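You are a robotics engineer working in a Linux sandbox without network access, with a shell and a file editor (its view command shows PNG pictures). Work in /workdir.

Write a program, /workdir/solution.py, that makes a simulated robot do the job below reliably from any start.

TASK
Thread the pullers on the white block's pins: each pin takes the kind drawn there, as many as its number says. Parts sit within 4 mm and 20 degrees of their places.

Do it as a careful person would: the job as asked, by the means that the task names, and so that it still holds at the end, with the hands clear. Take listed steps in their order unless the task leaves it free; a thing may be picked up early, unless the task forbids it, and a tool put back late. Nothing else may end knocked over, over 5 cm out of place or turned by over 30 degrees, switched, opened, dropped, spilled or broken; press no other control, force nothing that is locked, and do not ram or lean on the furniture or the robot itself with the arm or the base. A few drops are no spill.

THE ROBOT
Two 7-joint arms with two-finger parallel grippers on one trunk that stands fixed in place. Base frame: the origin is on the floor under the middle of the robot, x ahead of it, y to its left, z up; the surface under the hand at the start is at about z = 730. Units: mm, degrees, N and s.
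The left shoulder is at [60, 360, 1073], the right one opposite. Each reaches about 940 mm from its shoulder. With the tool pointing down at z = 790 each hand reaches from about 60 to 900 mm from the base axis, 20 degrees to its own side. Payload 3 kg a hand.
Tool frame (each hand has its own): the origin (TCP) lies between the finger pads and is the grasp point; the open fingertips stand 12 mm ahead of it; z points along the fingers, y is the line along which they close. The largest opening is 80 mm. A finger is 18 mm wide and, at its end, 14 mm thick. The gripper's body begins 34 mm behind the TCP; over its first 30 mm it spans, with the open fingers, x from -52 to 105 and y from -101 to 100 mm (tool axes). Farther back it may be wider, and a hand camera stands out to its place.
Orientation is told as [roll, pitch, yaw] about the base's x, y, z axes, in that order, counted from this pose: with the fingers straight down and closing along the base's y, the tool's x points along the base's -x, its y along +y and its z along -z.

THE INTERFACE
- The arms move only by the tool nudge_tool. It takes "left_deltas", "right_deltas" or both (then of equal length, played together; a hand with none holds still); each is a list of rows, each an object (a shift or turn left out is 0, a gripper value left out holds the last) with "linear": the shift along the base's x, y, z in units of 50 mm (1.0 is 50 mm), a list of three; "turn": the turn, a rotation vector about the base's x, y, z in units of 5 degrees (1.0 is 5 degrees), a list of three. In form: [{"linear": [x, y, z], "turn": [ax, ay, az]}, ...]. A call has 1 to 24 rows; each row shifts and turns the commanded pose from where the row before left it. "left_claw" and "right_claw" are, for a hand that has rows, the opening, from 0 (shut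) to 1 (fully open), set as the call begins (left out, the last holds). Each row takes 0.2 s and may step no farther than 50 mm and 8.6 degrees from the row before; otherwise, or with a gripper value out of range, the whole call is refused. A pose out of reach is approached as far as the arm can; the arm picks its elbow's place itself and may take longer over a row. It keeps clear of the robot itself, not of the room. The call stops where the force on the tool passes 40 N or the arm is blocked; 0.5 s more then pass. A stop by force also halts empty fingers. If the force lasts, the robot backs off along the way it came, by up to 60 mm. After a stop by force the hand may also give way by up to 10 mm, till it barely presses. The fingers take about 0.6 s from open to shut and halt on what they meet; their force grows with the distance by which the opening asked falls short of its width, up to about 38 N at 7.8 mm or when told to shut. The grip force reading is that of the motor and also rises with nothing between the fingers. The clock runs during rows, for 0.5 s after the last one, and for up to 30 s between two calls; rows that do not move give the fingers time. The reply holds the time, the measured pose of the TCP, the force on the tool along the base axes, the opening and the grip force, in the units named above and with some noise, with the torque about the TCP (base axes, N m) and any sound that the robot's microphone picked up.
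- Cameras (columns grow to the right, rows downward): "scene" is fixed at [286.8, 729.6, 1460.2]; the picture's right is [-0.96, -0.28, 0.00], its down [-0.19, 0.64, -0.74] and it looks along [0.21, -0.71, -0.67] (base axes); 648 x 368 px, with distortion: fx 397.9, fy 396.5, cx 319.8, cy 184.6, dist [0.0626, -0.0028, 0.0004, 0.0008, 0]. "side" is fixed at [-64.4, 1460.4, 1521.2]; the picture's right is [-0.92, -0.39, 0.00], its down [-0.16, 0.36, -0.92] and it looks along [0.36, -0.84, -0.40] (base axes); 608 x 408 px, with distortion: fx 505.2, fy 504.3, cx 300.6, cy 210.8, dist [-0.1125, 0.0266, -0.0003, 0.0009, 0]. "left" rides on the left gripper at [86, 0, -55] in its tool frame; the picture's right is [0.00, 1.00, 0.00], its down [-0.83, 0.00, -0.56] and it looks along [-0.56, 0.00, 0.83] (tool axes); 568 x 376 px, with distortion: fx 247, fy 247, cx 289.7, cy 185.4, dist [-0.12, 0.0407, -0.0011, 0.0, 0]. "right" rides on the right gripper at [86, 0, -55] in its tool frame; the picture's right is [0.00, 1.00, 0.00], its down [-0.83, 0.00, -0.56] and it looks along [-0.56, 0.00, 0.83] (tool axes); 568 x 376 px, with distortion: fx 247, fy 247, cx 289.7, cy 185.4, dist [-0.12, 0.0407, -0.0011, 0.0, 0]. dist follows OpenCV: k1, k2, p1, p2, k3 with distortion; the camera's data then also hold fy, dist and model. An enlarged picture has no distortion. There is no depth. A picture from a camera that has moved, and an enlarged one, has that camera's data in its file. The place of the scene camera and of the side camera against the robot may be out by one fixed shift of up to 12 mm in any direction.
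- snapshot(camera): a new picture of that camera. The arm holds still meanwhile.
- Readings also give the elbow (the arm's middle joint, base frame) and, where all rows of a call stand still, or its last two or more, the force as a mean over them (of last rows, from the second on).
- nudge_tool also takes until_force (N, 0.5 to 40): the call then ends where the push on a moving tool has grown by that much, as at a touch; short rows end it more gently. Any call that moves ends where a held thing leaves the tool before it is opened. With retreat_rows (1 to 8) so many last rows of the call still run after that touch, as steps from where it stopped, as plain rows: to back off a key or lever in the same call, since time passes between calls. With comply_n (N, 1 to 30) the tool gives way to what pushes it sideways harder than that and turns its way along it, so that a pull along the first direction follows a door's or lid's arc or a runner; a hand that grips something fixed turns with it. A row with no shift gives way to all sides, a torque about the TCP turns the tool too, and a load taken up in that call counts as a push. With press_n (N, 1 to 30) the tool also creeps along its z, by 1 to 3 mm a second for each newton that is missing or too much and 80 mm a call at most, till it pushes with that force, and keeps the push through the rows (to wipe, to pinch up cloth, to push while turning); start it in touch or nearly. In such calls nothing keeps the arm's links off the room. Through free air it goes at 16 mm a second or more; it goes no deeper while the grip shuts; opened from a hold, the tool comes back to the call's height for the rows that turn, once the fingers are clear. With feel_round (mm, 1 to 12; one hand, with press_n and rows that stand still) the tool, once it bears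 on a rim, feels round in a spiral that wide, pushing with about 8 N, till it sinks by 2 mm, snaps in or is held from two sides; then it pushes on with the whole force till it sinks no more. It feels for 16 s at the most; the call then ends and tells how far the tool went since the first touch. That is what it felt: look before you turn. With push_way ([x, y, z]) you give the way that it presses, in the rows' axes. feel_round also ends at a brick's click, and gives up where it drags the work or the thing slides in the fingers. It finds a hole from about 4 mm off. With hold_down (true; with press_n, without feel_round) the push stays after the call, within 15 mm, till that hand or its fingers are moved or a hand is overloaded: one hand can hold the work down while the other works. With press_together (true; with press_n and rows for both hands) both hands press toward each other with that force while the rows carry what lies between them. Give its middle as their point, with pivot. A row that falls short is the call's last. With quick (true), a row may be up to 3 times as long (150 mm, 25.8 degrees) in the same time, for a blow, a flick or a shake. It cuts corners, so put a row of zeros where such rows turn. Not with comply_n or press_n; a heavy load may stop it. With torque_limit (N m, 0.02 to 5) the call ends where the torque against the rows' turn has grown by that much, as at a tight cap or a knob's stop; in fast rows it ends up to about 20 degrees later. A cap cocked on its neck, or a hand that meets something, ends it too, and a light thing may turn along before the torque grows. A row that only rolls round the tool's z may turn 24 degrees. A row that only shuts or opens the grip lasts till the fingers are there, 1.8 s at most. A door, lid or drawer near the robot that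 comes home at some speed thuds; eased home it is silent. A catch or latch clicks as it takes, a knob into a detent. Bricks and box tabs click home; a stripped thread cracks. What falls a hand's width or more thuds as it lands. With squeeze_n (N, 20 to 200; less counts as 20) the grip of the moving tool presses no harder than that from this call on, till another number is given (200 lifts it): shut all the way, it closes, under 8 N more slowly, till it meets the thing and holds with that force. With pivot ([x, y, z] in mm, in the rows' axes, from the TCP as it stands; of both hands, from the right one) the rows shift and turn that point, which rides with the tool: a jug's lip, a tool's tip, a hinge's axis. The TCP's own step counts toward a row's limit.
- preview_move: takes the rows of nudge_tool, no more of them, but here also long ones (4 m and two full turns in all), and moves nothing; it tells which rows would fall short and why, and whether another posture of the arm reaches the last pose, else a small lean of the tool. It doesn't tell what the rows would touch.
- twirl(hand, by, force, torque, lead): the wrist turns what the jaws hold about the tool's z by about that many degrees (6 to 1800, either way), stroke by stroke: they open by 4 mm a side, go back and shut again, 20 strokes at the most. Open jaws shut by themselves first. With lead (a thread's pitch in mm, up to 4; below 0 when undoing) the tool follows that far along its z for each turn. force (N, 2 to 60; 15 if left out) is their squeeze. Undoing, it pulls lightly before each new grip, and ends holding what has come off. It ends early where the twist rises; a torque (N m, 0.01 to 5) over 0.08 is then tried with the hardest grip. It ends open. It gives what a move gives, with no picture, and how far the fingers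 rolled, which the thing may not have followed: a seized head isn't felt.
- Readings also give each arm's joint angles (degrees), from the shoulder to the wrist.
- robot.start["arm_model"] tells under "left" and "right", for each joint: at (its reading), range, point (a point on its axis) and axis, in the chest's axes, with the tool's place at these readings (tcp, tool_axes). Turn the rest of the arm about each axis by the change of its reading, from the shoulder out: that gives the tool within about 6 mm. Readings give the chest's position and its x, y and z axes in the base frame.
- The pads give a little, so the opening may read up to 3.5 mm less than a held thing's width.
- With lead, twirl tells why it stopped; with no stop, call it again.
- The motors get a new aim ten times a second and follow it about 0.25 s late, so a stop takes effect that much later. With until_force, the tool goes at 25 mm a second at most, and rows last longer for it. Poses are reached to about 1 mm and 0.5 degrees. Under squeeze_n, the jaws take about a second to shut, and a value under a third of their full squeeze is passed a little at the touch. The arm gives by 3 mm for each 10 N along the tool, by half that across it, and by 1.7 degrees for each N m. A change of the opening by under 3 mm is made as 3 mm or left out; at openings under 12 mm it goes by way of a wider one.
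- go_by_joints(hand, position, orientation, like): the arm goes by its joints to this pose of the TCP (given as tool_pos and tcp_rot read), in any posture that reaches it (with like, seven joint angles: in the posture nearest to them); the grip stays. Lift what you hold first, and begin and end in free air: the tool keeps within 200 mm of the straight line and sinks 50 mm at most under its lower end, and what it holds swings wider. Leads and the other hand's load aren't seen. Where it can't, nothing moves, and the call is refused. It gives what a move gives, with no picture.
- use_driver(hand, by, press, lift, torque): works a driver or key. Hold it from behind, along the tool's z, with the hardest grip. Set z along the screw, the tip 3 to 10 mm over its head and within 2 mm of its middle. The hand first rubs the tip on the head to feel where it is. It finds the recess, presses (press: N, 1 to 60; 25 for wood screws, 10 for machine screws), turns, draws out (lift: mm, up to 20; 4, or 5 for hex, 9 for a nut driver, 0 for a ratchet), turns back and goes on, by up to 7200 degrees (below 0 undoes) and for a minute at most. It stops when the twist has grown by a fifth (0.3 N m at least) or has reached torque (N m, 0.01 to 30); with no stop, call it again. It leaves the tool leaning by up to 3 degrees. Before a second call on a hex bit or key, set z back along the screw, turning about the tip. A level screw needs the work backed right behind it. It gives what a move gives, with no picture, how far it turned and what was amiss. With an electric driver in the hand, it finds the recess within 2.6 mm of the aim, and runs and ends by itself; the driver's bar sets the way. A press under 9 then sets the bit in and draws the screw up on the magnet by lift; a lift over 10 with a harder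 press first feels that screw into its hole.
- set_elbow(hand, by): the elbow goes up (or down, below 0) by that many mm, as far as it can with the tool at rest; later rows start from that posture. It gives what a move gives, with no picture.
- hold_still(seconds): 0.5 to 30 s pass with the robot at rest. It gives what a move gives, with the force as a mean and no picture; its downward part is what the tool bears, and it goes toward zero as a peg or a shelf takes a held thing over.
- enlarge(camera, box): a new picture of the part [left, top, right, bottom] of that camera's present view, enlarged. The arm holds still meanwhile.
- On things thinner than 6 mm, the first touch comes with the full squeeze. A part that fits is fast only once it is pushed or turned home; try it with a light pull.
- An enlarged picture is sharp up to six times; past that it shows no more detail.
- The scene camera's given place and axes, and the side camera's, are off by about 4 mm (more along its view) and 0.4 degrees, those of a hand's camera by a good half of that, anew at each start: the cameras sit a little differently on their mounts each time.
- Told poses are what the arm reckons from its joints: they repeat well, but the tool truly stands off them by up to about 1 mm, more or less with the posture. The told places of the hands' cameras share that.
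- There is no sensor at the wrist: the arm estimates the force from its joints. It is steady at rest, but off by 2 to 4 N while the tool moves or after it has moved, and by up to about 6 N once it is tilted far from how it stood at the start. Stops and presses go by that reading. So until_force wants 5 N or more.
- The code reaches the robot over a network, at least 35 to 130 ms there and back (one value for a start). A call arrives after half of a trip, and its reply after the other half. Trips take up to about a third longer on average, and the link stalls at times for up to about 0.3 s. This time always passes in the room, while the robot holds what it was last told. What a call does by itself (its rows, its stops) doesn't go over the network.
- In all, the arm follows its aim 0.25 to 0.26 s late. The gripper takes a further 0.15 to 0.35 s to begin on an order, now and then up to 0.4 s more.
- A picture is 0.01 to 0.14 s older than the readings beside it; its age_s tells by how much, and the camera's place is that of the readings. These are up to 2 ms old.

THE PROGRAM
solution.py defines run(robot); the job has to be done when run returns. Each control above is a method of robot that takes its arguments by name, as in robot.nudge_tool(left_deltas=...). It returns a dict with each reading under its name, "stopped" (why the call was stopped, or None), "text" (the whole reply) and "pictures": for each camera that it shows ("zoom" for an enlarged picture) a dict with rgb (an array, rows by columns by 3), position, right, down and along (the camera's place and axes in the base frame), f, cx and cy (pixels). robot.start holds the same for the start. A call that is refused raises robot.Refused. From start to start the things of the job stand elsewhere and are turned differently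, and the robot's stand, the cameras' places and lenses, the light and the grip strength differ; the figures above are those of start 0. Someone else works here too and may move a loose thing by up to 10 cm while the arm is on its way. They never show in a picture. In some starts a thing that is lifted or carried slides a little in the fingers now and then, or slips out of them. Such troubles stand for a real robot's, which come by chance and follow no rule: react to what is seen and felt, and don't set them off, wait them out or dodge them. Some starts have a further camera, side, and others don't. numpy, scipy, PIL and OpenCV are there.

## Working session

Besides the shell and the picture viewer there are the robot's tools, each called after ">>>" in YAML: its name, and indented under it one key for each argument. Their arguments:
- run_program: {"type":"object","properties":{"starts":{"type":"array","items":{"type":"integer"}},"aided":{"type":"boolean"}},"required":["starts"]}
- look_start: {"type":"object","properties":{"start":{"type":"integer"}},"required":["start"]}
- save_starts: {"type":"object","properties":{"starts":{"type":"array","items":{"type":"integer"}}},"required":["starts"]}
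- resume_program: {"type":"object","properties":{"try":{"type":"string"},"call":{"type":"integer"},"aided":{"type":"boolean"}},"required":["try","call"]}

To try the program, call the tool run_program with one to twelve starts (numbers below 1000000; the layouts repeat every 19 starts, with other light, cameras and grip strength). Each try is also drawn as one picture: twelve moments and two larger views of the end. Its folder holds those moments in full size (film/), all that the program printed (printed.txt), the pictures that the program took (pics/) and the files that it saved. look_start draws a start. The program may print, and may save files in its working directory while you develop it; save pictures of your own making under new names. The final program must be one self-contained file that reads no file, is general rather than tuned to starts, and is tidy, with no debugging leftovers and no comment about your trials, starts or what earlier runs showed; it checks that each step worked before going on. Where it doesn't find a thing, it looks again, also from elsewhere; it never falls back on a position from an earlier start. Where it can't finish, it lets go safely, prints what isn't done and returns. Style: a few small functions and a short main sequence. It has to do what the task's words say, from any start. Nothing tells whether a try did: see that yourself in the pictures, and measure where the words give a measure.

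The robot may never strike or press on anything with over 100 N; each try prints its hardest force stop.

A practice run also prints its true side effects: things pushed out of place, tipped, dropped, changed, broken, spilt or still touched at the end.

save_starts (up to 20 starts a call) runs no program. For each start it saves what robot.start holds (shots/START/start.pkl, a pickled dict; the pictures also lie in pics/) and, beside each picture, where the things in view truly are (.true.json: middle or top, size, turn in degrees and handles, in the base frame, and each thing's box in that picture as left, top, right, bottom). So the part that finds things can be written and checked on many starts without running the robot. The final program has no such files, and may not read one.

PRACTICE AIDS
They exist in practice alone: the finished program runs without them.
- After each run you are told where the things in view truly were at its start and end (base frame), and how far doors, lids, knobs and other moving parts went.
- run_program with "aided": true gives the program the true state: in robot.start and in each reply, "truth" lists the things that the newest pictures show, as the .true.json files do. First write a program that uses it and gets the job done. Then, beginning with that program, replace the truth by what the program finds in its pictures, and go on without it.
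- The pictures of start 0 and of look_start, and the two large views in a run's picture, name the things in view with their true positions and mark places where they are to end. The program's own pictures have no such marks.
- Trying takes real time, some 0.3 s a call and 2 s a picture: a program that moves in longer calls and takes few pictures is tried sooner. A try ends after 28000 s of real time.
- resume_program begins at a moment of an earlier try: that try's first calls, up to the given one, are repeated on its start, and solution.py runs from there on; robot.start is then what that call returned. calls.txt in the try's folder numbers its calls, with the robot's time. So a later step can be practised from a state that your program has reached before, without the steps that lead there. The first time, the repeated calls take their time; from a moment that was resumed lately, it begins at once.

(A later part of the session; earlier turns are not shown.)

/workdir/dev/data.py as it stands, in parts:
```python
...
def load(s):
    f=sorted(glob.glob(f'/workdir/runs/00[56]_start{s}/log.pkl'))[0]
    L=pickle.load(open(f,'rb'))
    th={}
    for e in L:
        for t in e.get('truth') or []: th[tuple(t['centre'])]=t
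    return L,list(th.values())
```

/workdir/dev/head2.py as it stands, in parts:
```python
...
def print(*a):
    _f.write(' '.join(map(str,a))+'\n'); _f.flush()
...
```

```bash
cd /workdir && for s in 0 1 2 3 5 6 7 8 9; do echo "== $s"; grep -h "calibrated" runs/011_start$s/out.txt; done; head -150 runs/011_start9/out.txt | cut -c1-220
```

```text
== 0
  16   23.4 calibrated right 34 10 [0.0 -0.2 -1.7] [1.3 -2.0 -0.2] 0.11 [628.2 -51.6]
  28   44.5 calibrated left 34 10 [0.1 -1.8 2.9] [-1.0 0.3 -5.0] 0.11 [626.1 -50.6]
== 1
  16   25.2 calibrated right 33 9 [-0.2 -1.9 2.1] [4.4 -1.0 -0.2] 0.09 [540.8 -85.7]
  27   46.1 calibrated left 35 9 [1.1 -1.4 -0.1] [3.1 0.4 -0.7] 0.07 [541.3 -86.8]
== 2
  16   24.3 calibrated right 33 9 [-1.7 -2.4 2.9] [0.4 -1.0 3.0] 0.11 [641.6 12.3]
  27   45.0 calibrated left 34 10 [-0.9 0.3 -2.9] [2.5 -0.7 -2.6] 0.14 [622.2 4.4]
== 3
  16   25.2 calibrated right 33 9 [-1.1 -0.3 0.2] [1.3 -2.5 0.6] 0.09 [641.0 -38.5]
  27   43.6 calibrated left 34 10 [-0.5 -3.1 1.6] [2.0 -1.9 -1.0] 0.16 [630.6 -48.0]
== 5
  17   27.0 calibrated right 33 9 [1.0 0.0 -2.7] [0.3 -0.1 1.4] 0.09 [589.1 11.9]
  28   47.3 calibrated left 34 10 [-0.9 -1.9 1.2] [2.8 0.6 -1.9] 0.09 [573.8 -3.6]
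== 6
  16   24.5 calibrated right 34 9 [-0.2 1.7 -5.8] [2.1 -4.5 0.1] 0.12 [589.9 62.8]
  28   46.0 calibrated left 33 9 [1.6 -1.2 -3.5] [-1.7 -1.5 -2.6] 0.10 [589.3 62.5]
== 7
  16   23.5 calibrated right 34 9 [-2.4 0.7 -1.4] [-0.6 -0.3 -1.2] 0.10 [588.6 -86.5]
  27   43.6 calibrated left 35 10 [2.6 -0.5 -0.0] [2.1 -2.1 -1.7] 0.10 [578.9 -91.8]
== 8
  16   23.0 calibrated right 32 9 [0.6 -1.8 -1.1] [-1.2 -2.3 -1.3] 0.07 [590.5 11.6]
  28   44.4 calibrated left 33 9 [0.3 -0.7 4.5] [0.3 0.6 -2.3] 0.07 [590.2 12.0]
== 9
  16   24.9 calibrated right 34 9 [0.1 3.9 -4.4] [-0.7 -0.8 6.6] 0.13 [691.3 -86.8]
  28   46.8 calibrated left 35 9 [0.7 -0.9 1.6] [-0.6 -1.5 0.6] 0.12 [690.4 -87.8]
   6    9.3   #0 block None [688.3 -125.6 0.0 0.0 0.0 0.0] score 0.62 card [904.5 -106.8 0.0 -7.8 0.0 0.0] card_score 0.44
  16   24.9 calibrated right 34 9 [0.1 3.9 -4.4] [-0.7 -0.8 6.6] 0.13 [691.3 -86.8]
  28   46.8 calibrated left 35 9 [0.7 -0.9 1.6] [-0.6 -1.5 0.6] 0.12 [690.4 -87.8]
  30   49.3 pin ribbed 3 [632.3 -201.1 784.0 -90.0] [-57.9 -76.2] 0.54 0.30 0.30
  30   49.3 pin teardrop 3 [690.6 -201.2 784.0 -90.0] [0.3 -76.3] 0.28 0.49 0.21
  30   49.3 pin long 1 [748.4 -201.0 784.0 -89.8] [58.2 -76.1] 0.33 0.23 0.47
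  30   49.3 pin ribbed 2 [632.4 -108.9 784.0 -89.8] [-57.8 16.0] 0.55 0.32 0.30
  30   49.3 pin long 3 [748.5 -109.0 784.0 -89.9] [58.2 15.9] 0.34 0.24 0.48
  30   49.3 pin teardrop 1 [690.4 -109.4 784.0 -90.2] [0.1 15.5] 0.30 0.52 0.28
  30   49.3 pin teardrop 2 [690.2 -17.5 784.0 -90.2] [-0.1 107.4] 0.25 0.45 0.21
  30   49.3 pin ribbed 3 [632.4 -17.3 784.0 -90.0] [-57.9 107.6] 0.53 0.28 0.30
  30   49.3 pin long 2 [748.1 -17.3 784.0 -90.3] [57.8 107.6] 0.31 0.21 0.45
  30   49.3   #1 pins None [690.3 -124.9 0.0 0.1 0.0 0.0]
  64  108.4 board [655.8 -125.5 0.0 0.0 0.0 0.0] [-34.5 -0.6 0.0 -0.0 0.0 0.0] 0.08
  64  108.4   #2 survey None None found 20
  64  108.4    found teardrop [586.6 -402.7 744.3] [83.1 5.0 -0.7] 0.61
  64  108.4    found ribbed [521.0 -388.6 744.3] [116.8 4.7 6.6] 0.61
  64  108.4    found long [583.9 -469.5 746.6] [85.6 -3.2 -12.4] 0.63
  64  108.4    found ribbed [524.7 -441.8 744.4] [227.8 4.5 -4.6] 0.62
  64  108.4    found long [633.4 -380.4 746.8] [259.6 -3.8 -3.8] 0.63
  64  108.4    found ribbed [728.6 -462.2 745.7] [307.2 -1.1 13.0] 0.55
  64  108.4    found long [781.3 -382.1 743.4] [80.6 5.4 -16.0] 0.50
  64  108.4    found teardrop [849.7 -456.9 732.1] [345.9 1.8 7.0] 0.64
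  64  108.4    found ribbed [841.4 -336.0 736.7] [239.8 -18.1 8.5] 0.52
  64  108.4    found long [528.8 -198.1 741.0] [38.4 1.4 7.1] 0.74
  64  108.4    found teardrop [474.6 -141.5 735.0] [38.8 -11.4 -11.0] 0.57
  64  108.4    found teardrop [515.7 17.3 741.2] [163.5 1.4 -0.7] 0.72
  64  108.4    found ribbed [522.2 155.2 745.7] [116.0 -0.8 6.5] 0.72
  64  108.4    found teardrop [502.5 -57.7 741.6] [239.2 -0.5 0.5] 0.67
  64  108.4    found long [728.4 128.6 745.3] [98.6 0.4 -3.7] 0.61
  64  108.4    found ribbed [789.0 149.5 746.2] [201.8 -2.9 4.1] 0.68
  64  108.4    found ribbed [790.5 95.3 745.5] [152.7 0.2 4.4] 0.65
  64  108.4    found teardrop [471.7 260.5 732.2] [282.0 1.4 -7.5] 0.75
  64  108.4    found long [532.6 219.9 741.1] [89.8 12.3 -2.6] 0.69
  64  108.4    found ribbed [554.1 312.4 730.5] [140.1 8.0 -5.8] 0.66
  64  108.4 FETCH ribbed [728.6 -462.2 745.7] try 1 right
  68  122.6   #3 above ribbed [721.1 -450.6 743.0 306.8 0.0 0.0] score 0.66 ground 0.00
  68  122.6    grasp right [730.6 -463.4 755.0 -53.2 0.0 0.0] 15.00 23.00 1.39 direct
  70  126.0   #4 hover ribbed [723.3 -452.2 743.0 307.8 0.0 0.0] score 0.64 by [2.2 -1.6 1.0]
  74  134.1    shut 13.60 15.00 45.20 [-0.4 0.1 1.2 0.2 0.1 0.0]
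  78  138.2   #5 digit None [632.3 -201.1 784.0 -90.0 0.0 0.0] marks [([1.4, -0.9], 1.13)]
  79  138.2   #6 held ribbed [-15.4 2.4 -13.2 -0.4 -0.1 -0.0] score 0.56 prior [-15.7 0.3 -13.2 0.8 -0.1 -0.0] name right free [-0.5 0.6 1.2 1.0 -2.7 -1.8] free_score 0.71 gap 13.60
  79  138.2    SLID
  79  138.2    set down [720.4 -449.2 756.2 -90.8 0.1 -0.0] [720.9 -433.4 743.0 -90.0 0.0 0.0]
  84  148.2 FETCH ribbed [720.9 -447.4 745.5] try 2 right
  87  150.7   #7 above ribbed [722.3 -430.4 743.0 269.1 0.0 0.0] score 0.70 ground 0.00
  87  150.7    grasp right [722.0 -446.4 755.0 -90.9 0.0 0.0] 15.00 23.00 0.53 direct
  89  152.3   #8 hover ribbed [723.0 -431.3 743.0 269.1 0.0 0.0] score 0.67 by [0.7 -0.9 0.0]
  94  160.1    shut 13.60 15.00 44.60 [0.8 0.4 0.4 0.1 -0.1 -0.2]
  98  164.4   #9 digit None [632.3 -201.1 784.0 -90.0 0.0 0.0] marks [([1.6, -1.6], 1.14)]
  99  164.4   #10 held ribbed [-12.5 2.3 -12.4 0.7 0.1 0.2] score 0.60 prior [-15.6 -0.7 -12.4 -0.1 0.1 0.2] name right free [0.0 -1.2 -0.9 -0.2 -2.2 -0.4] free_score 0.69 gap 13.60
 103  170.6    threading [0.3 -1.2 0.1 -0.1 -0.2 0.0] [1.2, -5.0, 6.8] 13.60 
 106  174.5   #11 seated ribbed [634.2 -202.3 784.0 -89.4 0.0 0.0] score 0.48 off [0.2 0.4 0.6]
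 106  174.5 FETCH ribbed [524.7 -441.8 744.4] try 1 right
 109  177.9   #12 above ribbed [534.8 -434.5 743.0 228.3 0.0 0.0] score 0.81 ground 10.00
 111  179.8   #13 inspect ribbed [535.1 -434.6 743.2 228.5 -0.2 2.5] score 0.75 floor 743.00 flat 0.80 off 0.92 chose flat
 111  179.8    grasp right [536.1 -433.0 755.0 48.3 0.0 0.0] 13.96 18.96 42.67 indirect
 113  184.7   #14 hover ribbed [535.2 -431.2 743.0 228.4 0.0 0.0] score 0.73 by [0.4 3.3 0.1]
 117  191.9    shut 12.80 13.96 44.50 [0.5 -0.3 0.3 -0.2 0.0 0.0]
 118  193.3    set down [666.0 -460.2 755.3 59.7 0.0 0.0] [664.4 -461.8 743.0 -120.0 0.0 0.0]
 124  202.8 FETCH ribbed [657.4 -473.9 745.5] try 2 right
 126  204.6   #15 above ribbed [665.1 -462.9 743.0 238.0 0.0 0.0] score 0.60 ground 0.00
 126  204.6    grasp right [656.7 -476.5 755.0 58.0 0.0 0.0] 15.00 23.00 2.52 direct
 128  206.6   #16 hover ribbed [665.2 -462.0 743.0 238.0 0.0 0.0] score 0.77 by [0.1 0.9 -0.0]
 133  214.6    shut 13.60 15.00 45.30 [0.2 0.1 1.1 0.1 0.2 -0.2]
 137  219.1   #17 digit None [632.3 -201.1 784.0 -90.0 0.0 0.0] marks [([0.2, 0.7], 1.14)]
 138  219.1   #18 held ribbed [19.7 0.3 -13.1 -179.8 0.2 -0.2] score 0.54 prior [15.9 0.2 -13.0 179.9 0.2 -0.2] name right free [0.0 -0.4 0.4 -0.0 1.8 0.5] free_score 0.62 gap 13.60
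 141  222.5    threading [-0.2 -0.1 19.5 -0.1 0.2 0.1] [0.5, -1.4, 0.2] 13.60 ): the force on the tool changed by as muc
 142  223.2    set down [734.7 -449.5 756.1 60.1 0.2 -0.2] [742.4 -435.7 743.0 -120.0 0.0 0.0]
 148  234.9 FETCH ribbed [735.4 -447.8 745.5] try 3 right
 151  237.1   #19 above ribbed [741.6 -436.3 743.0 241.8 0.0 0.0] score 0.59 ground 0.00
 151  237.1    grasp right [734.0 -450.4 755.0 61.8 0.0 0.0] 15.00 23.00 2.56 direct
 153  239.0   #20 hover ribbed [741.8 -435.7 743.0 240.4 0.0 0.0] score 0.78 by [0.3 0.6 -1.4]
 159  247.8    shut 13.60 15.00 45.30 [0.2 0.7 1.0 -0.2 -0.1 0.2]
 163  253.2   #21 digit None [632.3 -201.1 784.0 -90.0 0.0 0.0] marks [([0.2, 1.0], 1.15)]
 164  253.2   #22 held ribbed [17.3 -0.4 -13.0 179.6 -0.1 0.2] score 0.55 prior [15.3 -0.2 -13.0 178.8 -0.1 0.2] name right free [-0.1 -2.3 1.6 0.8 1.3 -0.0] free_score 0.66 gap 13.60
 167  257.4    threading [0.3 0.8 19.3 0.0 0.1 0.0] [1.1, -0.7, -0.2] 13.60 ): the force on the tool changed by as muc
 168  258.2    set down [734.9 -449.1 756.0 61.2 -0.1 0.2] [742.4 -435.7 743.0 -120.0 0.0 0.0]
 174  268.5 FETCH ribbed [735.4 -447.8 745.5] try 4 right
 177  270.9   #23 above ribbed [742.7 -434.7 743.0 242.9 0.0 0.0] score 0.58 ground 0.00
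 177  270.9    grasp right [735.5 -449.0 755.0 62.9 0.0 0.0] 15.00 23.00 2.56 direct
 179  272.6   #24 hover ribbed [742.9 -434.8 743.0 241.3 0.0 0.0] score 0.78 by [0.1 -0.1 -1.7]
 183  279.7    shut 13.60 15.00 45.20 [0.1 -0.1 1.5 0.1 -0.3 -0.1]
 187  284.3   #25 digit None [632.3 -201.1 784.0 -90.0 0.0 0.0] marks [([0.1, 0.6], 1.12)]
 188  284.3   #26 held ribbed [17.8 0.9 -13.6 -178.3 -0.3 -0.1] score 0.56 prior [15.9 0.1 -13.6 178.3 -0.3 -0.1] name right free [0.1 -1.4 1.0 -0.0 1.9 -0.3] free_score 0.66 gap 13.60
 191  287.6    threading [0.7 -0.4 18.5 -0.2 0.0 -0.1] [-0.1, -1.0, -0.8] 13.60 ): the force on the tool changed by as muc
 192  288.4    set down [735.0 -449.9 756.5 61.7 -0.3 -0.1] [742.4 -435.7 743.0 -120.0 0.0 0.0]
 198  298.3 FETCH ribbed [735.4 -447.8 745.5] try 5 right
 201  300.7   #27 above ribbed [742.1 -434.4 743.0 243.3 0.0 0.0] score 0.58 ground 0.00
 201  300.7    grasp right [734.9 -448.6 755.0 63.3 0.0 0.0] 15.00 23.00 2.57 direct
 203  302.5   #28 hover ribbed [741.9 -434.0 743.0 242.0 0.0 0.0] score 0.78 by [-0.2 0.4 -1.3]
 208  310.8    shut 13.60 15.00 44.90 [0.7 0.3 0.5 0.1 -0.1 0.0]
 212  315.3   #29 digit None [632.3 -201.1 784.0 -90.0 0.0 0.0] marks [([0.1, 1.0], 1.13)]
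 213  315.3   #30 held ribbed [18.6 -0.0 -12.5 179.6 -0.1 0.0] score 0.55 prior [15.4 0.4 -12.5 178.6 -0.1 0.0] name right free [-0.2 -0.2 0.2 0.4 1.7 -0.7] free_score 0.61 gap 13.60
 216  318.8    threading [0.6 -0.0 19.5 0.3 -0.1 0.3] [1.1, -1.0, 0.3] 13.60 ): the force on the tool changed by as muc
 217  319.6    set down [735.4 -449.4 755.5 61.4 -0.1 0.0] [742.4 -435.7 743.0 -120.0 0.0 0.0]
 223  330.1 FETCH ribbed [521.0 -388.6 744.3] try 1 right
 226  332.7   #31 above ribbed [525.8 -397.5 743.0 116.9 0.0 0.0] score 0.70 ground 0.00
 226  332.7    grasp right [521.7 -384.0 755.0 8.9 0.0 0.0] 41.91 49.91 35.86 indirect
 228  335.5   #32 hover ribbed [528.9 -397.7 743.0 117.1 0.0 0.0] score 0.71 by [3.1 -0.3 0.2]
 232  343.2    shut 40.00 41.91 45.50 [-0.1 -0.2 0.5 0.1 0.0 -0.2]
 233  344.5    set down [659.6 -478.1 755.5 11.9 -0.0 -0.2] [664.4 -491.2 743.0 120.0 0.0 0.0]
 239  354.2 FETCH ribbed [657.4 -479.1 745.5] try 2 right
 242  356.3   #33 above ribbed [663.6 -491.9 743.0 120.6 0.0 0.0] score 0.67 ground 0.00
 242  356.3    grasp right [655.5 -478.1 755.0 120.6 0.0 0.0] 15.00 23.00 1.53 direct
 244  360.0   #34 hover ribbed [660.5 -492.3 743.0 120.4 0.0 0.0] score 0.82 by [-3.1 -0.4 -0.1]
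 249  368.4    shut 13.60 15.00 45.60 [-0.3 0.3 0.4 -0.2 0.3 0.0]
 254  377.7   #35 digit None [632.3 -201.1 784.0 -90.0 0.0 0.0] marks [([1.4, -1.2], 1.13)]
 255  377.7   #36 held ribbed [-13.5 2.1 -12.5 0.5 -0.3 -0.0] score 0.60 prior [-16.4 -0.1 -12.5 0.0 -0.3 -0.0] name right free [-0.0 -0.9 -0.6 0.1 -2.3 -0.5] free_score 0.69 gap 13.60
 259  383.5    threading [0.4 -0.9 0.2 -0.0 0.0 0.1] [-0.9, -2.5, 0.0] 13.60 ): the force on the tool changed by as muc
 262  386.6   #37 seated ribbed [634.3 -202.4 789.0 -89.9 0.0 0.0] score 0.48 off [0.5 -0.1 0.1]
 262  386.6 FETCH ribbed [841.4 -336.0 736.7] try 1 right
 265  390.0   #38 above ribbed [848.5 -324.1 730.0 240.1 0.0 0.0] score 0.65 ground 9.00
 268  393.6   #39 inspect ribbed [848.9 -324.3 728.9 240.2 -3.8 6.2] score 0.66 floor 730.00 flat 0.63 off 0.65 chose TILTED
 268  393.6    grasp right [845.5 -337.6 743.1 -11.9 -8.0 0.0] 41.89 46.89 55.63 indirect
 271  398.5   #40 hover ribbed [850.2 -323.1 728.9 237.6 -3.8 6.2] score 0.54 by [1.3 1.2 -2.6]
 275  406.1    shut 12.00 41.89 44.80 [2.4 -0.3 3.3 0.2 -0.2 0.3]
 277  410.1    PICK FAILED
 277  410.1 FETCH ribbed [842.6 -334.6 732.3] try 2 right
 280  415.2   #41 missing ribbed [850.2 -323.1 728.9 237.6 -3.8 6.2]
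 282  416.8   #42 around None None
 282  416.8 FETCH ribbed [831.1 -341.6 735.6] try 1 right
 284  418.7   #43 above ribbed [844.0 -336.0 730.0 200.5 0.0 0.0] score 0.64 ground 31.00
 287  421.7   #44 inspect ribbed [844.3 -336.4 729.9 200.1 -2.4 4.7] score 0.64 floor 730.00 flat 0.62 off 0.69 chose TILTED
 287  421.7    DRAG [835.6 -341.5 748.5 0.0 -8.0 0.0] [25.5 -25.5 0.0]
 290  427.3   #45 hover ribbed [845.8 -335.1 729.9 200.4 -2.4 4.7] score 0.56 by [1.5 1.3 0.3]
 293  432.9    on it [1.0 -0.5 -0.1 0.1 0.0 -0.2]
 294  435.8     ! nudge_tool stopped in row 12 (right hand): the force on the tool passed its limit at 40 N (the readings are from after the stop); the commanded pose is now the measured one [858.1, -359.7, 748.2] [0.0, 
 295  437.1 FETCH ribbed [848.0 -355.0 732.9] try 2 right
 298  442.3   #46 above ribbed [863.1 -353.0 730.0 203.3 0.0 0.0] score 0.65 ground 9.00
 300  444.1   #47 inspect ribbed [863.7 -353.4 727.0 201.8 -0.6 -1.3] score 0.63 floor 730.00 flat 0.62 off 0.93 chose flat
 300  444.1    grasp right [849.0 -359.1 743.1 23.3 -8.0 0.0] 15.00 23.00 36.36 indirect
 303  450.0   #48 hover ribbed [864.0 -351.1 730.0 201.9 0.0 0.0] score 0.69 by [0.9 1.9 -1.4]
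 309  459.2    shut 13.60 15.00 45.00 [0.3 -0.3 1.2 -0.0 0.0 -0.2]
 310  460.6    set down [657.8 -477.3 757.3 1.4 -8.0 -0.2] [672.9 -476.5 743.0 180.0 0.0 0.0]
 316  471.2 FETCH ribbed [658.9 -476.5 745.5] try 3 right
 318  473.8   #49 above ribbed [672.9 -475.1 743.0 180.7 0.0 0.0] score 0.65 ground 0.00
 318  473.8    grasp right [656.9 -475.3 755.0 -179.3 0.0 0.0] 15.00 23.00 2.31 direct
 321  480.5   #50 hover ribbed [670.0 -477.6 743.0 180.7 0.0 0.0] score 0.78 by [-2.9 -2.5 0.0]
 325  487.6    shut 13.60 15.00 45.30 [0.4 -0.7 1.0 0.0 0.0 0.1]
 330  499.4   #51 digit None [632.3 -201.1 784.0 -90.0 0.0 0.0] marks [([-9.7, 2.6], 1.14)]
 330  499.4    NO DIGIT
 330  499.4    set down [656.6 -475.1 756.0 -90.0 0.0 0.1] [655.9 -459.5 743.0 -90.0 0.0 0.0]
 335  509.2 FETCH ribbed [655.9 -473.5 745.5] try 4 right
 338  511.4   #52 above ribbed [659.2 -460.5 743.0 269.9 0.0 0.0] score 0.71 ground 0.00
 338  511.4    grasp right [659.1 -476.5 755.0 -90.1 0.0 0.0] 15.00 23.00 0.54 direct
 340  513.4   #53 hover ribbed [660.4 -462.2 743.0 270.1 0.0 0.0] score 0.70 by [1.2 -1.7 0.3]
 344  520.6    shut 13.60 15.00 44.80 [-0.6 0.1 1.2 0.0 -0.1 0.3]
 348  524.8   #54 digit None [632.3 -201.1 784.0 -90.0 0.0 0.0] marks [([-9.9, 3.4], 1.14)]
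 348  524.8    NO DIGIT
```

```bash
cd /workdir && cat runs/011_start9/printed.txt | cut -c1-400 | head -40; sed -n 255,335p runs/011_start9/calls.txt | cut -c1-260; cat dev/cal.py | head -70
```

```text
255 377.9 s enlarge
256 378.9 s nudge_tool
257 379.7 s nudge_tool
258 381.1 s nudge_tool
259 383.5 s nudge_tool
260 385.5 s nudge_tool
261 386.6 s nudge_tool
262 386.7 s enlarge
263 387.6 s nudge_tool
264 390.0 s nudge_tool
265 390.1 s enlarge
266 391.3 s nudge_tool
267 393.6 s nudge_tool
268 393.7 s enlarge
269 394.8 s nudge_tool
270 398.5 s nudge_tool
271 398.6 s enlarge
272 399.4 s nudge_tool
273 401.8 s nudge_tool
274 403.9 s nudge_tool
275 406.1 s nudge_tool
276 408.7 s nudge_tool
277 410.1 s nudge_tool
278 411.3 s nudge_tool
279 415.2 s nudge_tool
280 415.3 s enlarge
281 416.8 s nudge_tool
282 416.9 s enlarge
283 418.7 s nudge_tool
284 418.8 s enlarge
285 419.8 s nudge_tool
286 421.7 s nudge_tool
287 421.8 s enlarge
288 423.0 s nudge_tool
289 427.3 s nudge_tool
290 427.4 s enlarge
291 428.2 s nudge_tool
292 430.6 s nudge_tool
293 432.9 s nudge_tool
294 435.8 s nudge_tool
295 437.1 s nudge_tool
296 438.3 s nudge_tool
297 442.3 s nudge_tool
298 442.4 s enlarge
299 444.1 s nudge_tool
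300 444.2 s enlarge
301 445.2 s nudge_tool
302 450.0 s nudge_tool
303 450.0 s enlarge
304 450.9 s nudge_tool
305 451.7 s nudge_tool
306 452.4 s nudge_tool
307 454.9 s nudge_tool
308 457.1 s nudge_tool
309 459.2 s nudge_tool
310 460.6 s nudge_tool
311 461.6 s nudge_tool
312 463.8 s nudge_tool
313 465.8 s nudge_tool
314 468.1 s nudge_tool
315 470.3 s nudge_tool
316 471.2 s nudge_tool
317 473.8 s nudge_tool
318 473.9 s enlarge
319 479.7 s nudge_tool
320 480.5 s nudge_tool
321 480.6 s enlarge
322 481.4 s nudge_tool
323 483.2 s nudge_tool
324 485.6 s nudge_tool
325 487.6 s nudge_tool
326 488.9 s nudge_tool
327 490.7 s nudge_tool
328 496.2 s nudge_tool
329 499.4 s nudge_tool
330 499.5 s enlarge
331 502.0 s nudge_tool
332 504.0 s nudge_tool
333 506.3 s nudge_tool
334 508.3 s nudge_tool
335 509.2 s nudge_tool
import sys,pickle,time; sys.path.insert(0,'dev')
from core import *; from sheet import *; from data import *
C={}
for s in range(19):
    L,T=load(s); bx,by=L[0]['block']; C[s]={}
    for h in('left','right'):
        obs=[]
        for e in L:
            if e['tag'] in('cal','survey','wide') and e['cam']==h:
                v=View(e['pic'],np.array([bx,by,784.]),(100,150),res=2.)
                if v.valid.sum()<1000: continue
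                for P,a,b in digit_marks(v):
                    c=P.mean(0); i=int(round((c[0]-bx)/58))+1; j=int(round((c[1]-by-38)/92))+1
                    if 0<=i<3 and 0<=j<3: obs.append((e['pic'],pixels(e['pic'],c[None])[0],i*3+j,a,c))
        ref=np.array([np.median([o[4][:2] for o in obs if o[2]==k] or [[0,0]],0) for k in range(9)])
        def res(x):
            P=np.c_[x[6:].reshape(9,2),np.full(9,784.)]
            r=[(pixels(p,P[k][None],x[:6])[0]-uv)*np.linalg.norm(P[k]-p['position'])/p['f'] for p,uv,k,a,c in obs]
            return np.r_[np.ravel(r),x[:3]/8,x[3:6]/.8]
        f=least_squares(res,np.r_[np.zeros(6),ref.ravel()],loss='cauchy',f_scale=.4)
        C[s][h]=f.x[:6]
        vs=[View(e['pic'],np.array([bx,by,784.]),(110,160),f.x[:6],res=2.) for e in L if e['tag'] in('cal','survey','wide') and e['cam']==h]
        vs=[v for v in vs if v.valid.sum()>1000]
        w=sampled([(94,144),(94,-144),(-94,-144),(-94,144),(94,144)],0,6)
        p,sc=refine(vs,w,[bx,by,784,0,0,0],[2,2,0,.5,0,0])
        C[s][h+'b']=p
        print(s,h,np.round(p-[bx,by,0,0,0,0],2),round(sc,2),np.round(f.x[6:].reshape(9,2).mean(0)-p[:2],2))
pickle.dump(C,open('dev/cal.pkl','wb'))
```

```bash
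cd /workdir && grep " digit " runs/011_start9/out.txt | cut -c1-140 | awk 'NR<=14 || NR%8==0'; python3 -c "
import pickle,numpy as np
np.set_printoptions(precision=2,suppress=True)
c=pickle.load(open('dev/cal.pkl','rb'))
for k,v in c.items(): print(k,v if not isinstance(v,dict) else v)
" | head -45
```

```text
  78  138.2   #5 digit None [632.3 -201.1 784.0 -90.0 0.0 0.0] marks [([1.4, -0.9], 1.13)]
  98  164.4   #9 digit None [632.3 -201.1 784.0 -90.0 0.0 0.0] marks [([1.6, -1.6], 1.14)]
 137  219.1   #17 digit None [632.3 -201.1 784.0 -90.0 0.0 0.0] marks [([0.2, 0.7], 1.14)]
 163  253.2   #21 digit None [632.3 -201.1 784.0 -90.0 0.0 0.0] marks [([0.2, 1.0], 1.15)]
 187  284.3   #25 digit None [632.3 -201.1 784.0 -90.0 0.0 0.0] marks [([0.1, 0.6], 1.12)]
 212  315.3   #29 digit None [632.3 -201.1 784.0 -90.0 0.0 0.0] marks [([0.1, 1.0], 1.13)]
 254  377.7   #35 digit None [632.3 -201.1 784.0 -90.0 0.0 0.0] marks [([1.4, -1.2], 1.13)]
 330  499.4   #51 digit None [632.3 -201.1 784.0 -90.0 0.0 0.0] marks [([-9.7, 2.6], 1.14)]
 348  524.8   #54 digit None [632.3 -201.1 784.0 -90.0 0.0 0.0] marks [([-9.9, 3.4], 1.14)]
 367  552.2   #57 digit None [632.3 -201.1 784.0 -90.0 0.0 0.0] marks [([-9.9, 2.7], 1.14)]
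 387  590.3   #60 digit None [632.4 -17.3 784.0 -90.0 0.0 0.0] marks [([-6.6, 4.4], 1.02)]
 406  615.0   #64 digit None [632.4 -17.3 784.0 -90.0 0.0 0.0] marks [([-6.5, 4.5], 1.02)]
 447  672.0   #71 digit None [632.4 -17.3 784.0 -90.0 0.0 0.0] marks [([-6.4, 4.5], 1.03)]
 470  700.1   #76 digit None [632.4 -17.3 784.0 -90.0 0.0 0.0] marks [([-6.3, 4.8], 1.02)]
 610  875.8   #103 digit None [690.2 -17.5 784.0 -90.2 0.0 0.0] marks [([-6.1, 2.5], 1.03)]
 895 1270.0   #166 digit None [690.6 -201.2 784.0 -90.0 0.0 0.0] marks [([-10.0, 0.9], 1.08)]
1084 1585.4   #195 digit None [748.4 -201.0 784.0 -89.8 0.0 0.0] marks [([-9.9, 0.0], 1.1)]
1288 1902.9   #234 digit None [748.4 -201.0 784.0 -89.8 0.0 0.0] marks [([-9.7, 0.7], 1.11)]
1433 2103.3   #258 digit None [748.4 -201.0 784.0 -89.8 0.0 0.0] marks [([-9.4, 0.4], 1.12)]
1608 2379.8   #284 digit None [748.4 -201.0 784.0 -89.8 0.0 0.0] marks [([-9.7, 0.1], 1.1)]
1772 2667.5   #310 digit None [632.3 -201.1 784.0 -90.0 0.0 0.0] marks [([-9.7, 3.4], 1.14)]
1928 2910.2   #336 digit None [632.4 -108.9 784.0 -89.8 0.0 0.0] marks [([-8.9, 4.3], 1.02)]
2090 3167.4   #360 digit None [690.6 -201.2 784.0 -90.0 0.0 0.0] marks [([-9.7, 1.3], 1.09)]
2299 3519.0   #394 digit None [690.6 -201.2 784.0 -90.0 0.0 0.0] marks [([-9.8, 3.1], 1.09)]
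2450 3731.1   #418 digit None [690.6 -201.2 784.0 -90.0 0.0 0.0] marks [([-9.3, 0.9], 1.09)]
2601 3943.3   #442 digit None [748.4 -201.0 784.0 -89.8 0.0 0.0] marks [([-9.3, 0.5], 1.1)]
2791 4200.4   #476 digit None [748.4 -201.0 784.0 -89.8 0.0 0.0] marks [([-9.3, 0.5], 1.1)]
2938 4421.1   #500 digit None [748.4 -201.0 784.0 -89.8 0.0 0.0] marks [([-9.2, -0.4], 1.1)]
3113 4730.2   #527 digit None [632.3 -201.1 784.0 -90.0 0.0 0.0] marks [([-9.2, 3.3], 1.14)]
3276 5004.2   #551 digit None [690.6 -201.2 784.0 -90.0 0.0 0.0] marks [([-9.3, 1.1], 1.08)]
3448 5240.1   #581 digit None [748.4 -201.0 784.0 -89.8 0.0 0.0] marks [([-9.1, -0.2], 1.11)]
4126 6293.6   #726 digit None [632.4 -17.3 784.0 -90.0 0.0 0.0] marks [([0.7, 8.2], 1.03)]
5236 7759.8   #1028 digit None [632.3 -201.1 784.0 -90.0 0.0 0.0] marks []
5775 8548.9   #1159 digit None [690.2 -17.5 784.0 -90.2 0.0 0.0] marks []
6821 9894.8   #1429 digit None [632.3 -201.1 784.0 -90.0 0.0 0.0] marks []
0 {'left': array([ 0.81, -1.18,  2.18, -0.24,  0.04, -0.13]), 'leftb': array([640.  , -73.51, 784.  ,   0.  ,   0.  ,   0.  ]), 'right': array([ 0.1 , -0.36, -0.73,  0.04, -0.29,  0.38]), 'rightb': array([641.5, -75.5, 784. ,  -0. ,   0. ,   0. ])}
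1 {'left': array([ 0.8 , -1.51, -0.28,  0.35, -0.01,  0.1 ]), 'leftb': array([ 541.47, -123.46,  784.  ,    0.24,    0.  ,    0.  ]), 'right': array([ 0.01, -1.36,  3.05,  0.17, -0.09,  0.04]), 'rightb': array([ 540.44, -124.12,  784.  ,    0.3 ,    0.  ,    0.  ])}
2 {'left': array([-0.82, -0.24, -1.51,  0.3 , -0.1 , -0.14]), 'leftb': array([640.5 , -25.99, 784.  ,   0.  ,   0.  ,   0.  ]), 'right': array([-2.  , -3.33,  3.16,  0.22, -0.1 ,  0.26]), 'rightb': array([640.73, -26.09, 784.  ,   0.12,   0.  ,   0.  ])}
3 {'left': array([-0.14, -2.93,  1.87,  0.14,  0.03, -0.26]), 'leftb': array([641. , -76.5, 784. ,  -0. ,   0. ,   0. ]), 'right': array([-0.12,  0.27, -0.09, -0.06,  0.02,  0.18]), 'rightb': array([640.95, -76.7 , 784.  ,   0.27,   0.  ,   0.  ])}
4 {'left': array([ 2.22, -2.89,  0.98,  0.13, -0.1 , -0.05]), 'leftb': array([639.97,  76.24, 784.  ,  -0.15,   0.  ,   0.  ]), 'right': array([ 0.66,  4.06, -1.52,  0.19, -0.1 , -0.18]), 'rightb': array([640.99,  76.  , 784.  ,   0.  ,   0.  ,   0.  ])}
5 {'left': array([-0.41, -2.18,  2.17,  0.27,  0.2 , -0.02]), 'leftb': array([590. , -26.5, 784. ,   0. ,   0. ,   0. ]), 'right': array([ 0.99,  0.46, -2.26, -0.19,  0.05,  0.14]), 'rightb': array([589.19, -26.53, 784.  ,   0.36,   0.  ,   0.  ])}
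6 {'left': array([ 1.93, -1.51, -4.17, -0.05, -0.07, -0.17]), 'leftb': array([589.5 ,  26.01, 784.  ,   0.  ,   0.  ,   0.  ]), 'right': array([ 1.24,  1.89, -5.15,  0.04, -0.22,  0.11]), 'rightb': array([589.52,  24.5 , 784.  ,   0.22,   0.  ,   0.  ])}
7 {'left': array([ 3.28,  0.11, -0.84,  0.16, -0.06,  0.01]), 'leftb': array([ 588.51, -124.51,  784.  ,    0.01,    0.  ,    0.  ]), 'right': array([-1.57,  1.17, -0.62, -0.42,  0.1 ,  0.15]), 'rightb': array([ 587.98, -125.74,  784.  ,    0.45,    0.  ,    0.  ])}
8 {'left': array([ 0.35, -0.98,  5.18,  0.01,  0.05, -0.08]), 'leftb': array([590.  , -24.51, 784.  ,  -0.  ,   0.  ,   0.  ]), 'right': array([ 1.12, -1.57, -0.99, -0.27, -0.14, -0.06]), 'rightb': array([590.5, -27.5, 784. ,   0. ,   0. ,   0. ])}
9 {'left': array([ 1.4 , -1.3 ,  0.81,  0.05,  0.08, -0.1 ]), 'leftb': array([ 689.99, -124.47,  784.  ,   -0.27,    0.  ,    0.  ]), 'right': array([-0.15,  1.69, -1.85,  0.26,  0.1 ,  0.19]), 'rightb': array([ 691.48, -126.5 ,  784.  ,    0.  ,    0.  ,    0.  ])}
10 {'left': array([-0.5 ,  0.31,  4.07,  0.09, -0.34,  0.15]), 'leftb': array([640.54, -73.07, 784.  ,   0.15,   0.  ,   0.  ]), 'right': array([ 2.75,  2.22,  2.63,  0.08,  0.07, -0.15]), 'rightb': array([639.51, -75.5 , 784.  ,  -0.  ,   0.  ,   0.  ])}
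11 {'left': array([-0.99, -1.02,  0.09,  0.08, -0.04,  0.07]), 'leftb': array([669.01, -73.5 , 784.  ,  -0.  ,   0.  ,   0.  ]), 'right': array([ 0.49,  0.2 , -1.27,  0.13, -0.16,  0.18]), 'rightb': array([668.85, -73.89, 784.  ,   0.45,   0.  ,   0.  ])}
12 {'left': array([-0.4 ,  0.69,  6.78, -0.13,  0.12, -0.47]), 'leftb': array([639.69, -25.6 , 784.  ,  -0.31,   0.  ,   0.  ]), 'right': array([ 1.82, -0.37, -0.49, -0.16, -0.02,  0.54]), 'rightb': array([641.4 , -24.97, 784.  ,   0.55,   0.  ,   0.  ])}
13 {'left': array([ 0.6 ,  2.02,  6.11,  0.23, -0.37,  0.09]), 'leftb': array([589.48,  26.  , 784.  ,   0.  ,   0.  ,   0.  ]), 'right': array([-0.18, -2.07, -0.71,  0.02,  0.06,  0.11]), 'rightb': array([589.5,  24.5, 784. ,  -0. ,   0. ,   0. ])}
14 {'left': array([-0.15, -0.09,  0.19,  0.02, -0.1 , -0.45]), 'leftb': array([ 641.  , -123.  ,  784.  ,    0.01,    0.  ,    0.  ]), 'right': array([-1.33, -0.47,  3.51,  0.06,  0.08,  0.16]), 'rightb': array([ 639. , -124.5,  784. ,    0. ,    0. ,    0. ])}
15 {'left': array([ 1.17,  0.85, -3.72,  0.13, -0.08, -0.07]), 'leftb': array([690.2 ,  27.12, 784.  ,   0.3 ,   0.  ,   0.  ]), 'right': array([-0.61, -0.27, -1.01,  0.08, -0.13,  0.26]), 'rightb': array([689.51,  24.5 , 784.  ,  -0.  ,   0.  ,   0.  ])}
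16 {'left': array([-0.54,  1.01, -1.63,  0.02,  0.05,  0.05]), 'leftb': array([590.5, -76. , 784. ,  -0. ,   0. ,   0. ]), 'right': array([ 0.17,  0.42, -1.53, -0.  , -0.2 , -0.15]), 'rightb': array([590.01, -76.5 , 784.  ,   0.  ,   0.  ,   0.  ])}
17 {'left': array([ 0.64,  0.87, -0.41,  0.03,  0.03,  0.11]), 'leftb': array([590.5 ,  26.12, 784.  ,   0.2 ,   0.  ,   0.  ]), 'right': array([ 0.11,  1.65,  3.45, -0.23, -0.08,  0.09]), 'rightb': array([590.5,  23. , 784. ,  -0. ,   0. ,   0. ])}
18 {'left': array([ 0.56,  1.41, -3.33,  0.14, -0.23,  0.09]), 'leftb': array([591.,  26., 784.,   0.,   0.,   0.]), 'right': array([ 0.72,  1.8 , -0.76,  0.11, -0.14,  0.25]), 'rightb': array([591. ,  23.5, 784. ,  -0. ,   0. ,   0. ])}
```

```bash
cd /workdir && sed -n 150,330p runs/011_start9/out.txt | grep -v "hover\|shut\|grasp\|held" | cut -c1-170 | head -120
```

```text
 348  524.8    NO DIGIT
 348  524.8    set down [655.2 -475.4 756.2 -90.2 -0.1 0.3] [655.9 -459.5 743.0 -90.0 0.0 0.0]
 353  535.1 FETCH ribbed [655.9 -473.5 745.5] try 5 right
 356  537.6   #55 above ribbed [656.8 -457.4 743.0 270.1 0.0 0.0] score 0.74 ground 0.00
 367  552.2   #57 digit None [632.3 -201.1 784.0 -90.0 0.0 0.0] marks [([-9.9, 2.7], 1.14)]
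 367  552.2    NO DIGIT
 367  552.2    set down [654.8 -475.4 756.1 -90.6 0.0 0.0] [655.9 -459.5 743.0 -90.0 0.0 0.0]
 372  562.1 FETCH ribbed [790.5 95.3 745.5] try 1 left
 375  570.1   #58 above ribbed [798.2 88.9 743.0 151.4 0.0 0.0] score 0.76 ground 0.00
 387  590.3   #60 digit None [632.4 -17.3 784.0 -90.0 0.0 0.0] marks [([-6.6, 4.4], 1.02)]
 388  590.3    SLID
 388  590.3    set down [628.6 121.9 755.9 -89.9 0.1 0.3] [629.6 138.5 743.0 -90.0 0.0 0.0]
 393  599.7 FETCH ribbed [629.6 124.5 745.5] try 2 left
 396  602.2   #62 above ribbed [629.2 138.3 743.0 270.5 0.0 0.0] score 0.81 ground 0.00
 406  615.0   #64 digit None [632.4 -17.3 784.0 -90.0 0.0 0.0] marks [([-6.5, 4.5], 1.02)]
 413  622.4    threading [0.3 -0.3 0.2 -0.1 0.3 0.0] [-2.9, 1.5, 4.1] 13.60 
 416  625.8   #66 seated ribbed [626.7 -12.6 784.0 -90.6 0.0 0.0] score 0.56 off [0.8 0.3 -0.6]
 416  625.8 FETCH ribbed [522.2 155.2 745.7] try 1 left
 419  628.8   #67 above ribbed [525.7 149.1 743.0 114.9 0.0 0.0] score 0.78 ground 0.00
 426  640.8    set down [567.6 138.3 756.9 -96.1 0.0 0.0] [581.6 134.5 743.0 180.0 0.0 0.0]
 432  651.7 FETCH ribbed [567.6 134.5 745.5] try 2 left
 435  654.2   #69 above ribbed [582.5 132.7 743.0 179.4 0.0 0.0] score 0.79 ground 0.00
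 447  672.0   #71 digit None [632.4 -17.3 784.0 -90.0 0.0 0.0] marks [([-6.4, 4.5], 1.03)]
 454  679.3    threading [-0.2 -0.8 0.3 0.1 -0.2 0.3] [-2.1, -1.3, 2.6] 13.60 : the force on the tool changed by as much
 457  682.5   #73 seated ribbed [625.5 -14.0 789.0 -90.6 0.0 0.0] score 0.45 off [-0.5 -1.1 -0.6]
 457  682.5 FETCH ribbed [789.0 149.5 746.2] try 1 left
 460  685.2   #74 above ribbed [798.8 155.0 743.0 202.1 0.0 0.0] score 0.75 ground 0.00
 470  700.1   #76 digit None [632.4 -17.3 784.0 -90.0 0.0 0.0] marks [([-6.3, 4.8], 1.02)]
 475  705.7    threading [-0.3 -0.1 -0.0 0.4 0.1 0.1] [-0.5, 2.9, 3.1] 13.60 
 478  709.1   #78 seated ribbed [626.2 -12.5 794.0 -90.1 0.0 0.0] score 0.41 off [0.1 0.1 -0.1]
 478  709.1    LOST [625.8 -28.0 829.4 -90.0 -0.1 -0.4]
 481  711.4   #79 around None None
 486  720.9    FELT ribbed 2 15.10
 487  721.6 FETCH ribbed [554.1 312.4 730.5] try 1 left
 490  725.1   #80 above ribbed [564.9 309.0 730.0 140.9 0.0 0.0] score 0.76 ground 9.00
 492  727.1   #81 inspect ribbed [564.4 307.8 737.0 140.7 11.3 13.5] score 0.77 floor 730.00 flat 0.69 off 3.56 chose TILTED
 499  735.1    TOUCHED [-0.2 -0.1 9.3 0.2 -0.5 0.0] [1.4, 0.6, 2.6]
 501  737.3    PICK FAILED
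 501  737.3 FETCH ribbed [554.8 317.2 736.6] try 2 left
 504  739.6   #83 above ribbed [564.7 308.8 730.0 140.7 0.0 0.0] score 0.79 ground 9.00
 506  741.7   #84 inspect ribbed [564.3 307.9 738.7 140.7 12.1 15.0] score 0.73 floor 730.00 flat 0.68 off 3.84 chose TILTED
 511  748.4    TOUCHED [0.3 0.1 9.1 -0.2 0.0 -0.2] [-0.7, 2.7, 1.5]
 513  750.5    PICK FAILED
 513  750.5 FETCH ribbed [553.2 318.2 738.1] try 3 left
 516  752.9   #86 above ribbed [565.2 308.9 730.0 140.7 0.0 0.0] score 0.78 ground 9.00
 518  755.0   #87 inspect ribbed [564.8 307.9 737.6 140.8 11.4 13.6] score 0.75 floor 730.00 flat 0.68 off 3.84 chose TILTED
 518  755.0    DRAG [550.3 321.1 750.6 330.0 0.0 0.0] [-9.3 34.8 0.0]
 525  763.5 FETCH ribbed [554.3 317.6 737.2] try 4 left
 528  766.2   #89 above ribbed [564.8 308.9 730.0 140.6 0.0 0.0] score 0.81 ground 9.00
 530  768.6   #90 inspect ribbed [564.6 308.2 738.2 140.8 11.7 12.6] score 0.74 floor 730.00 flat 0.70 off 3.63 chose TILTED
 530  768.6    DRAG [550.1 321.4 751.1 330.0 0.0 0.0] [-9.3 34.8 0.0]
 536  775.6    on it [-0.1 -0.0 3.7 -0.4 0.1 0.2]
 538  780.0 FETCH ribbed [548.4 338.5 737.8] try 5 left
 541  782.0   #92 above ribbed [565.2 328.4 730.0 144.9 0.0 0.0] score 0.77 ground 0.00
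 550  795.0    set down [604.5 224.4 755.5 0.4 -0.2 -0.1] [620.6 225.5 743.0 180.0 0.0 0.0]
 556  805.0 FETCH teardrop [471.7 260.5 732.2] try 1 left
 559  807.6   #94 above teardrop [470.0 273.6 730.0 282.9 0.0 0.0] score 0.76 ground 9.00
 561  809.7   #95 inspect teardrop [470.0 273.6 730.2 282.7 -0.6 -0.7] score 0.74 floor 730.00 flat 0.74 off 0.25 chose flat
 570  821.8    set down [563.8 139.9 756.1 -12.2 0.1 0.0] [564.6 151.5 743.0 -90.0 0.0 0.0]
 576  832.5 FETCH teardrop [564.6 138.5 745.5] try 2 left
 579  834.9   #97 above teardrop [564.2 152.2 743.0 270.5 0.0 0.0] score 0.75 ground 0.00
 591  850.9   #99 digit None [690.2 -17.5 784.0 -90.2 0.0 0.0] marks [([-6.2, 2.3], 1.03)]
 592  850.9    SLID
 592  850.9    set down [655.9 114.8 755.3 -89.5 -0.1 -0.2] [655.6 138.5 743.0 -90.0 0.0 0.0]
 597  860.2 FETCH teardrop [655.6 125.5 745.5] try 3 left
 600  862.9   #101 above teardrop [656.2 138.3 743.0 271.9 0.0 0.0] score 0.76 ground 0.00
 610  875.8   #103 digit None [690.2 -17.5 784.0 -90.2 0.0 0.0] marks [([-6.1, 2.5], 1.03)]
 611  875.8    SLID
 611  875.8    set down [655.8 115.1 755.6 -89.0 0.0 -0.3] [655.6 138.5 743.0 -90.0 0.0 0.0]
 616  885.2 FETCH teardrop [655.6 125.5 745.5] try 4 left
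 619  887.7   #105 above teardrop [656.5 138.7 743.0 270.5 0.0 0.0] score 0.76 ground 0.00
 631  902.1   #107 digit None [690.2 -17.5 784.0 -90.2 0.0 0.0] marks [([-6.2, 3.1], 1.02)]
 632  902.1    SLID
 632  902.1    set down [655.7 115.1 756.0 -89.9 -0.0 -0.1] [655.6 138.5 743.0 -90.0 0.0 0.0]
 637  911.3 FETCH teardrop [655.6 125.5 745.5] try 5 left
 640  913.7   #109 above teardrop [654.7 138.5 743.0 271.6 0.0 0.0] score 0.77 ground 0.00
 650  926.8   #111 digit None [690.2 -17.5 784.0 -90.2 0.0 0.0] marks [([-6.2, 3.1], 1.02)]
 651  926.8    SLID
 651  926.8    set down [656.7 114.9 755.3 -89.8 -0.2 0.1] [655.6 138.5 743.0 -90.0 0.0 0.0]
 656  935.9 FETCH teardrop [509.5 24.9 741.4] try 1 left
 659  938.6   #113 above teardrop [522.0 20.4 739.0 163.9 0.0 0.0] score 0.70 ground 0.00
 668  950.7    set down [569.1 121.5 757.1 -88.8 0.1 -0.3] [581.6 121.5 743.0 180.0 0.0 0.0]
 674  960.2 FETCH teardrop [568.6 121.5 745.5] try 2 left
 677  962.6   #115 above teardrop [583.8 123.3 743.0 180.7 0.0 0.0] score 0.73 ground 0.00
 689  980.6   #117 digit None [690.2 -17.5 784.0 -90.2 0.0 0.0] marks [([-6.2, 2.6], 1.03)]
 693  985.8    threading [0.2 -0.6 -0.3 -0.1 -0.1 0.1] [0.1, 3.0, 5.6] 19.60 
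 696  989.8   #119 seated teardrop [683.9 -15.4 784.0 -90.0 0.0 0.0] score 0.64 off [-0.1 -0.5 0.2]
 696  989.8 FETCH teardrop [502.5 -57.7 741.6] try 1 right
 700  998.7   #120 missing teardrop [509.2 -46.6 739.0 239.2 -0.5 0.5]
 702 1001.1   #121 around None None
 702 1001.1 FETCH teardrop [494.8 -50.3 741.8] try 1 right
 704 1002.8   #122 above teardrop [502.2 -37.0 739.0 238.5 0.0 0.0] score 0.80 ground 9.00
 706 1004.8   #123 inspect teardrop [503.6 -37.7 734.9 238.3 1.7 2.5] score 0.55 floor 739.00 flat 0.77 off 2.34 chose TILTED
 706 1004.8    DRAG none
 706 1004.8 FETCH teardrop [496.6 -48.8 737.0] try 2 right
 708 1007.3   #124 above teardrop [502.3 -37.3 739.0 238.6 0.0 0.0] score 0.80 ground 9.00
 710 1009.5   #125 inspect teardrop [502.6 -37.2 735.7 238.6 1.5 1.4] score 0.75 floor 739.00 flat 0.78 off 1.56 chose flat
 722 1023.5   #127 digit None [690.6 -201.2 784.0 -90.0 0.0 0.0] marks [([-11.1, 3.8], 1.07)]
 722 1023.5    NO DIGIT
 722 1023.5    set down [580.4 115.2 756.7 119.2 0.1 0.2] [569.1 136.2 743.0 -60.0 0.0 0.0]
 727 1033.4 FETCH teardrop [575.6 124.9 745.5] try 3 left
 731 1041.9   #128 above teardrop [571.6 134.0 743.0 298.4 0.0 0.0] score 0.75 ground 0.00
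 743 1056.5   #130 digit None [690.2 -17.5 784.0 -90.2 0.0 0.0] marks [([-6.1, 2.1], 1.04)]
 747 1061.2    threading [-0.3 0.5 -0.0 0.2 -0.1 0.1] [3.5, 0.7, 0.7] 20.00 
 750 1064.5   #132 seated teardrop [683.5 -14.2 789.0 -89.2 0.0 0.0] score 0.63 off [-0.5 1.2 1.0]
 750 1064.5 FETCH teardrop [462.2 -135.9 730.1] try 1 right
 754 1073.0   #133 above teardrop [457.8 -145.2 730.0 65.8 0.0 0.0] score 0.77 ground 12.20
 756 1075.6   #134 inspect teardrop [458.2 -145.1 728.4 66.0 -5.2 -4.7] score 0.82 floor 730.00 flat 0.77 off 0.68 chose TILTED
 756 1075.6    DRAG [465.1 -115.1 748.3 90.0 -8.0 0.0] [0.0 36.0 0.0]
 764 1085.8 FETCH teardrop [462.4 -132.2 732.0] try 2 right
 766 1087.4   #136 above teardrop [456.9 -146.1 730.0 65.9 0.0 0.0] score 0.75 ground 12.20
 768 1089.1   #137 inspect teardrop [457.0 -146.0 728.1 65.4 -4.7 -1.7] score 0.81 floor 730.00 flat 0.78 off 0.87 chose TILTED
 768 1089.1    DRAG [468.3 -114.7 748.4 90.0 -8.0 0.0] [0.0 36.0 0.0]
 776 1107.6    on it [-0.1 0.2 4.0 -0.1 -0.1 0.0]
 778 1112.0 FETCH teardrop [462.1 -111.5 731.7] try 3 right
```

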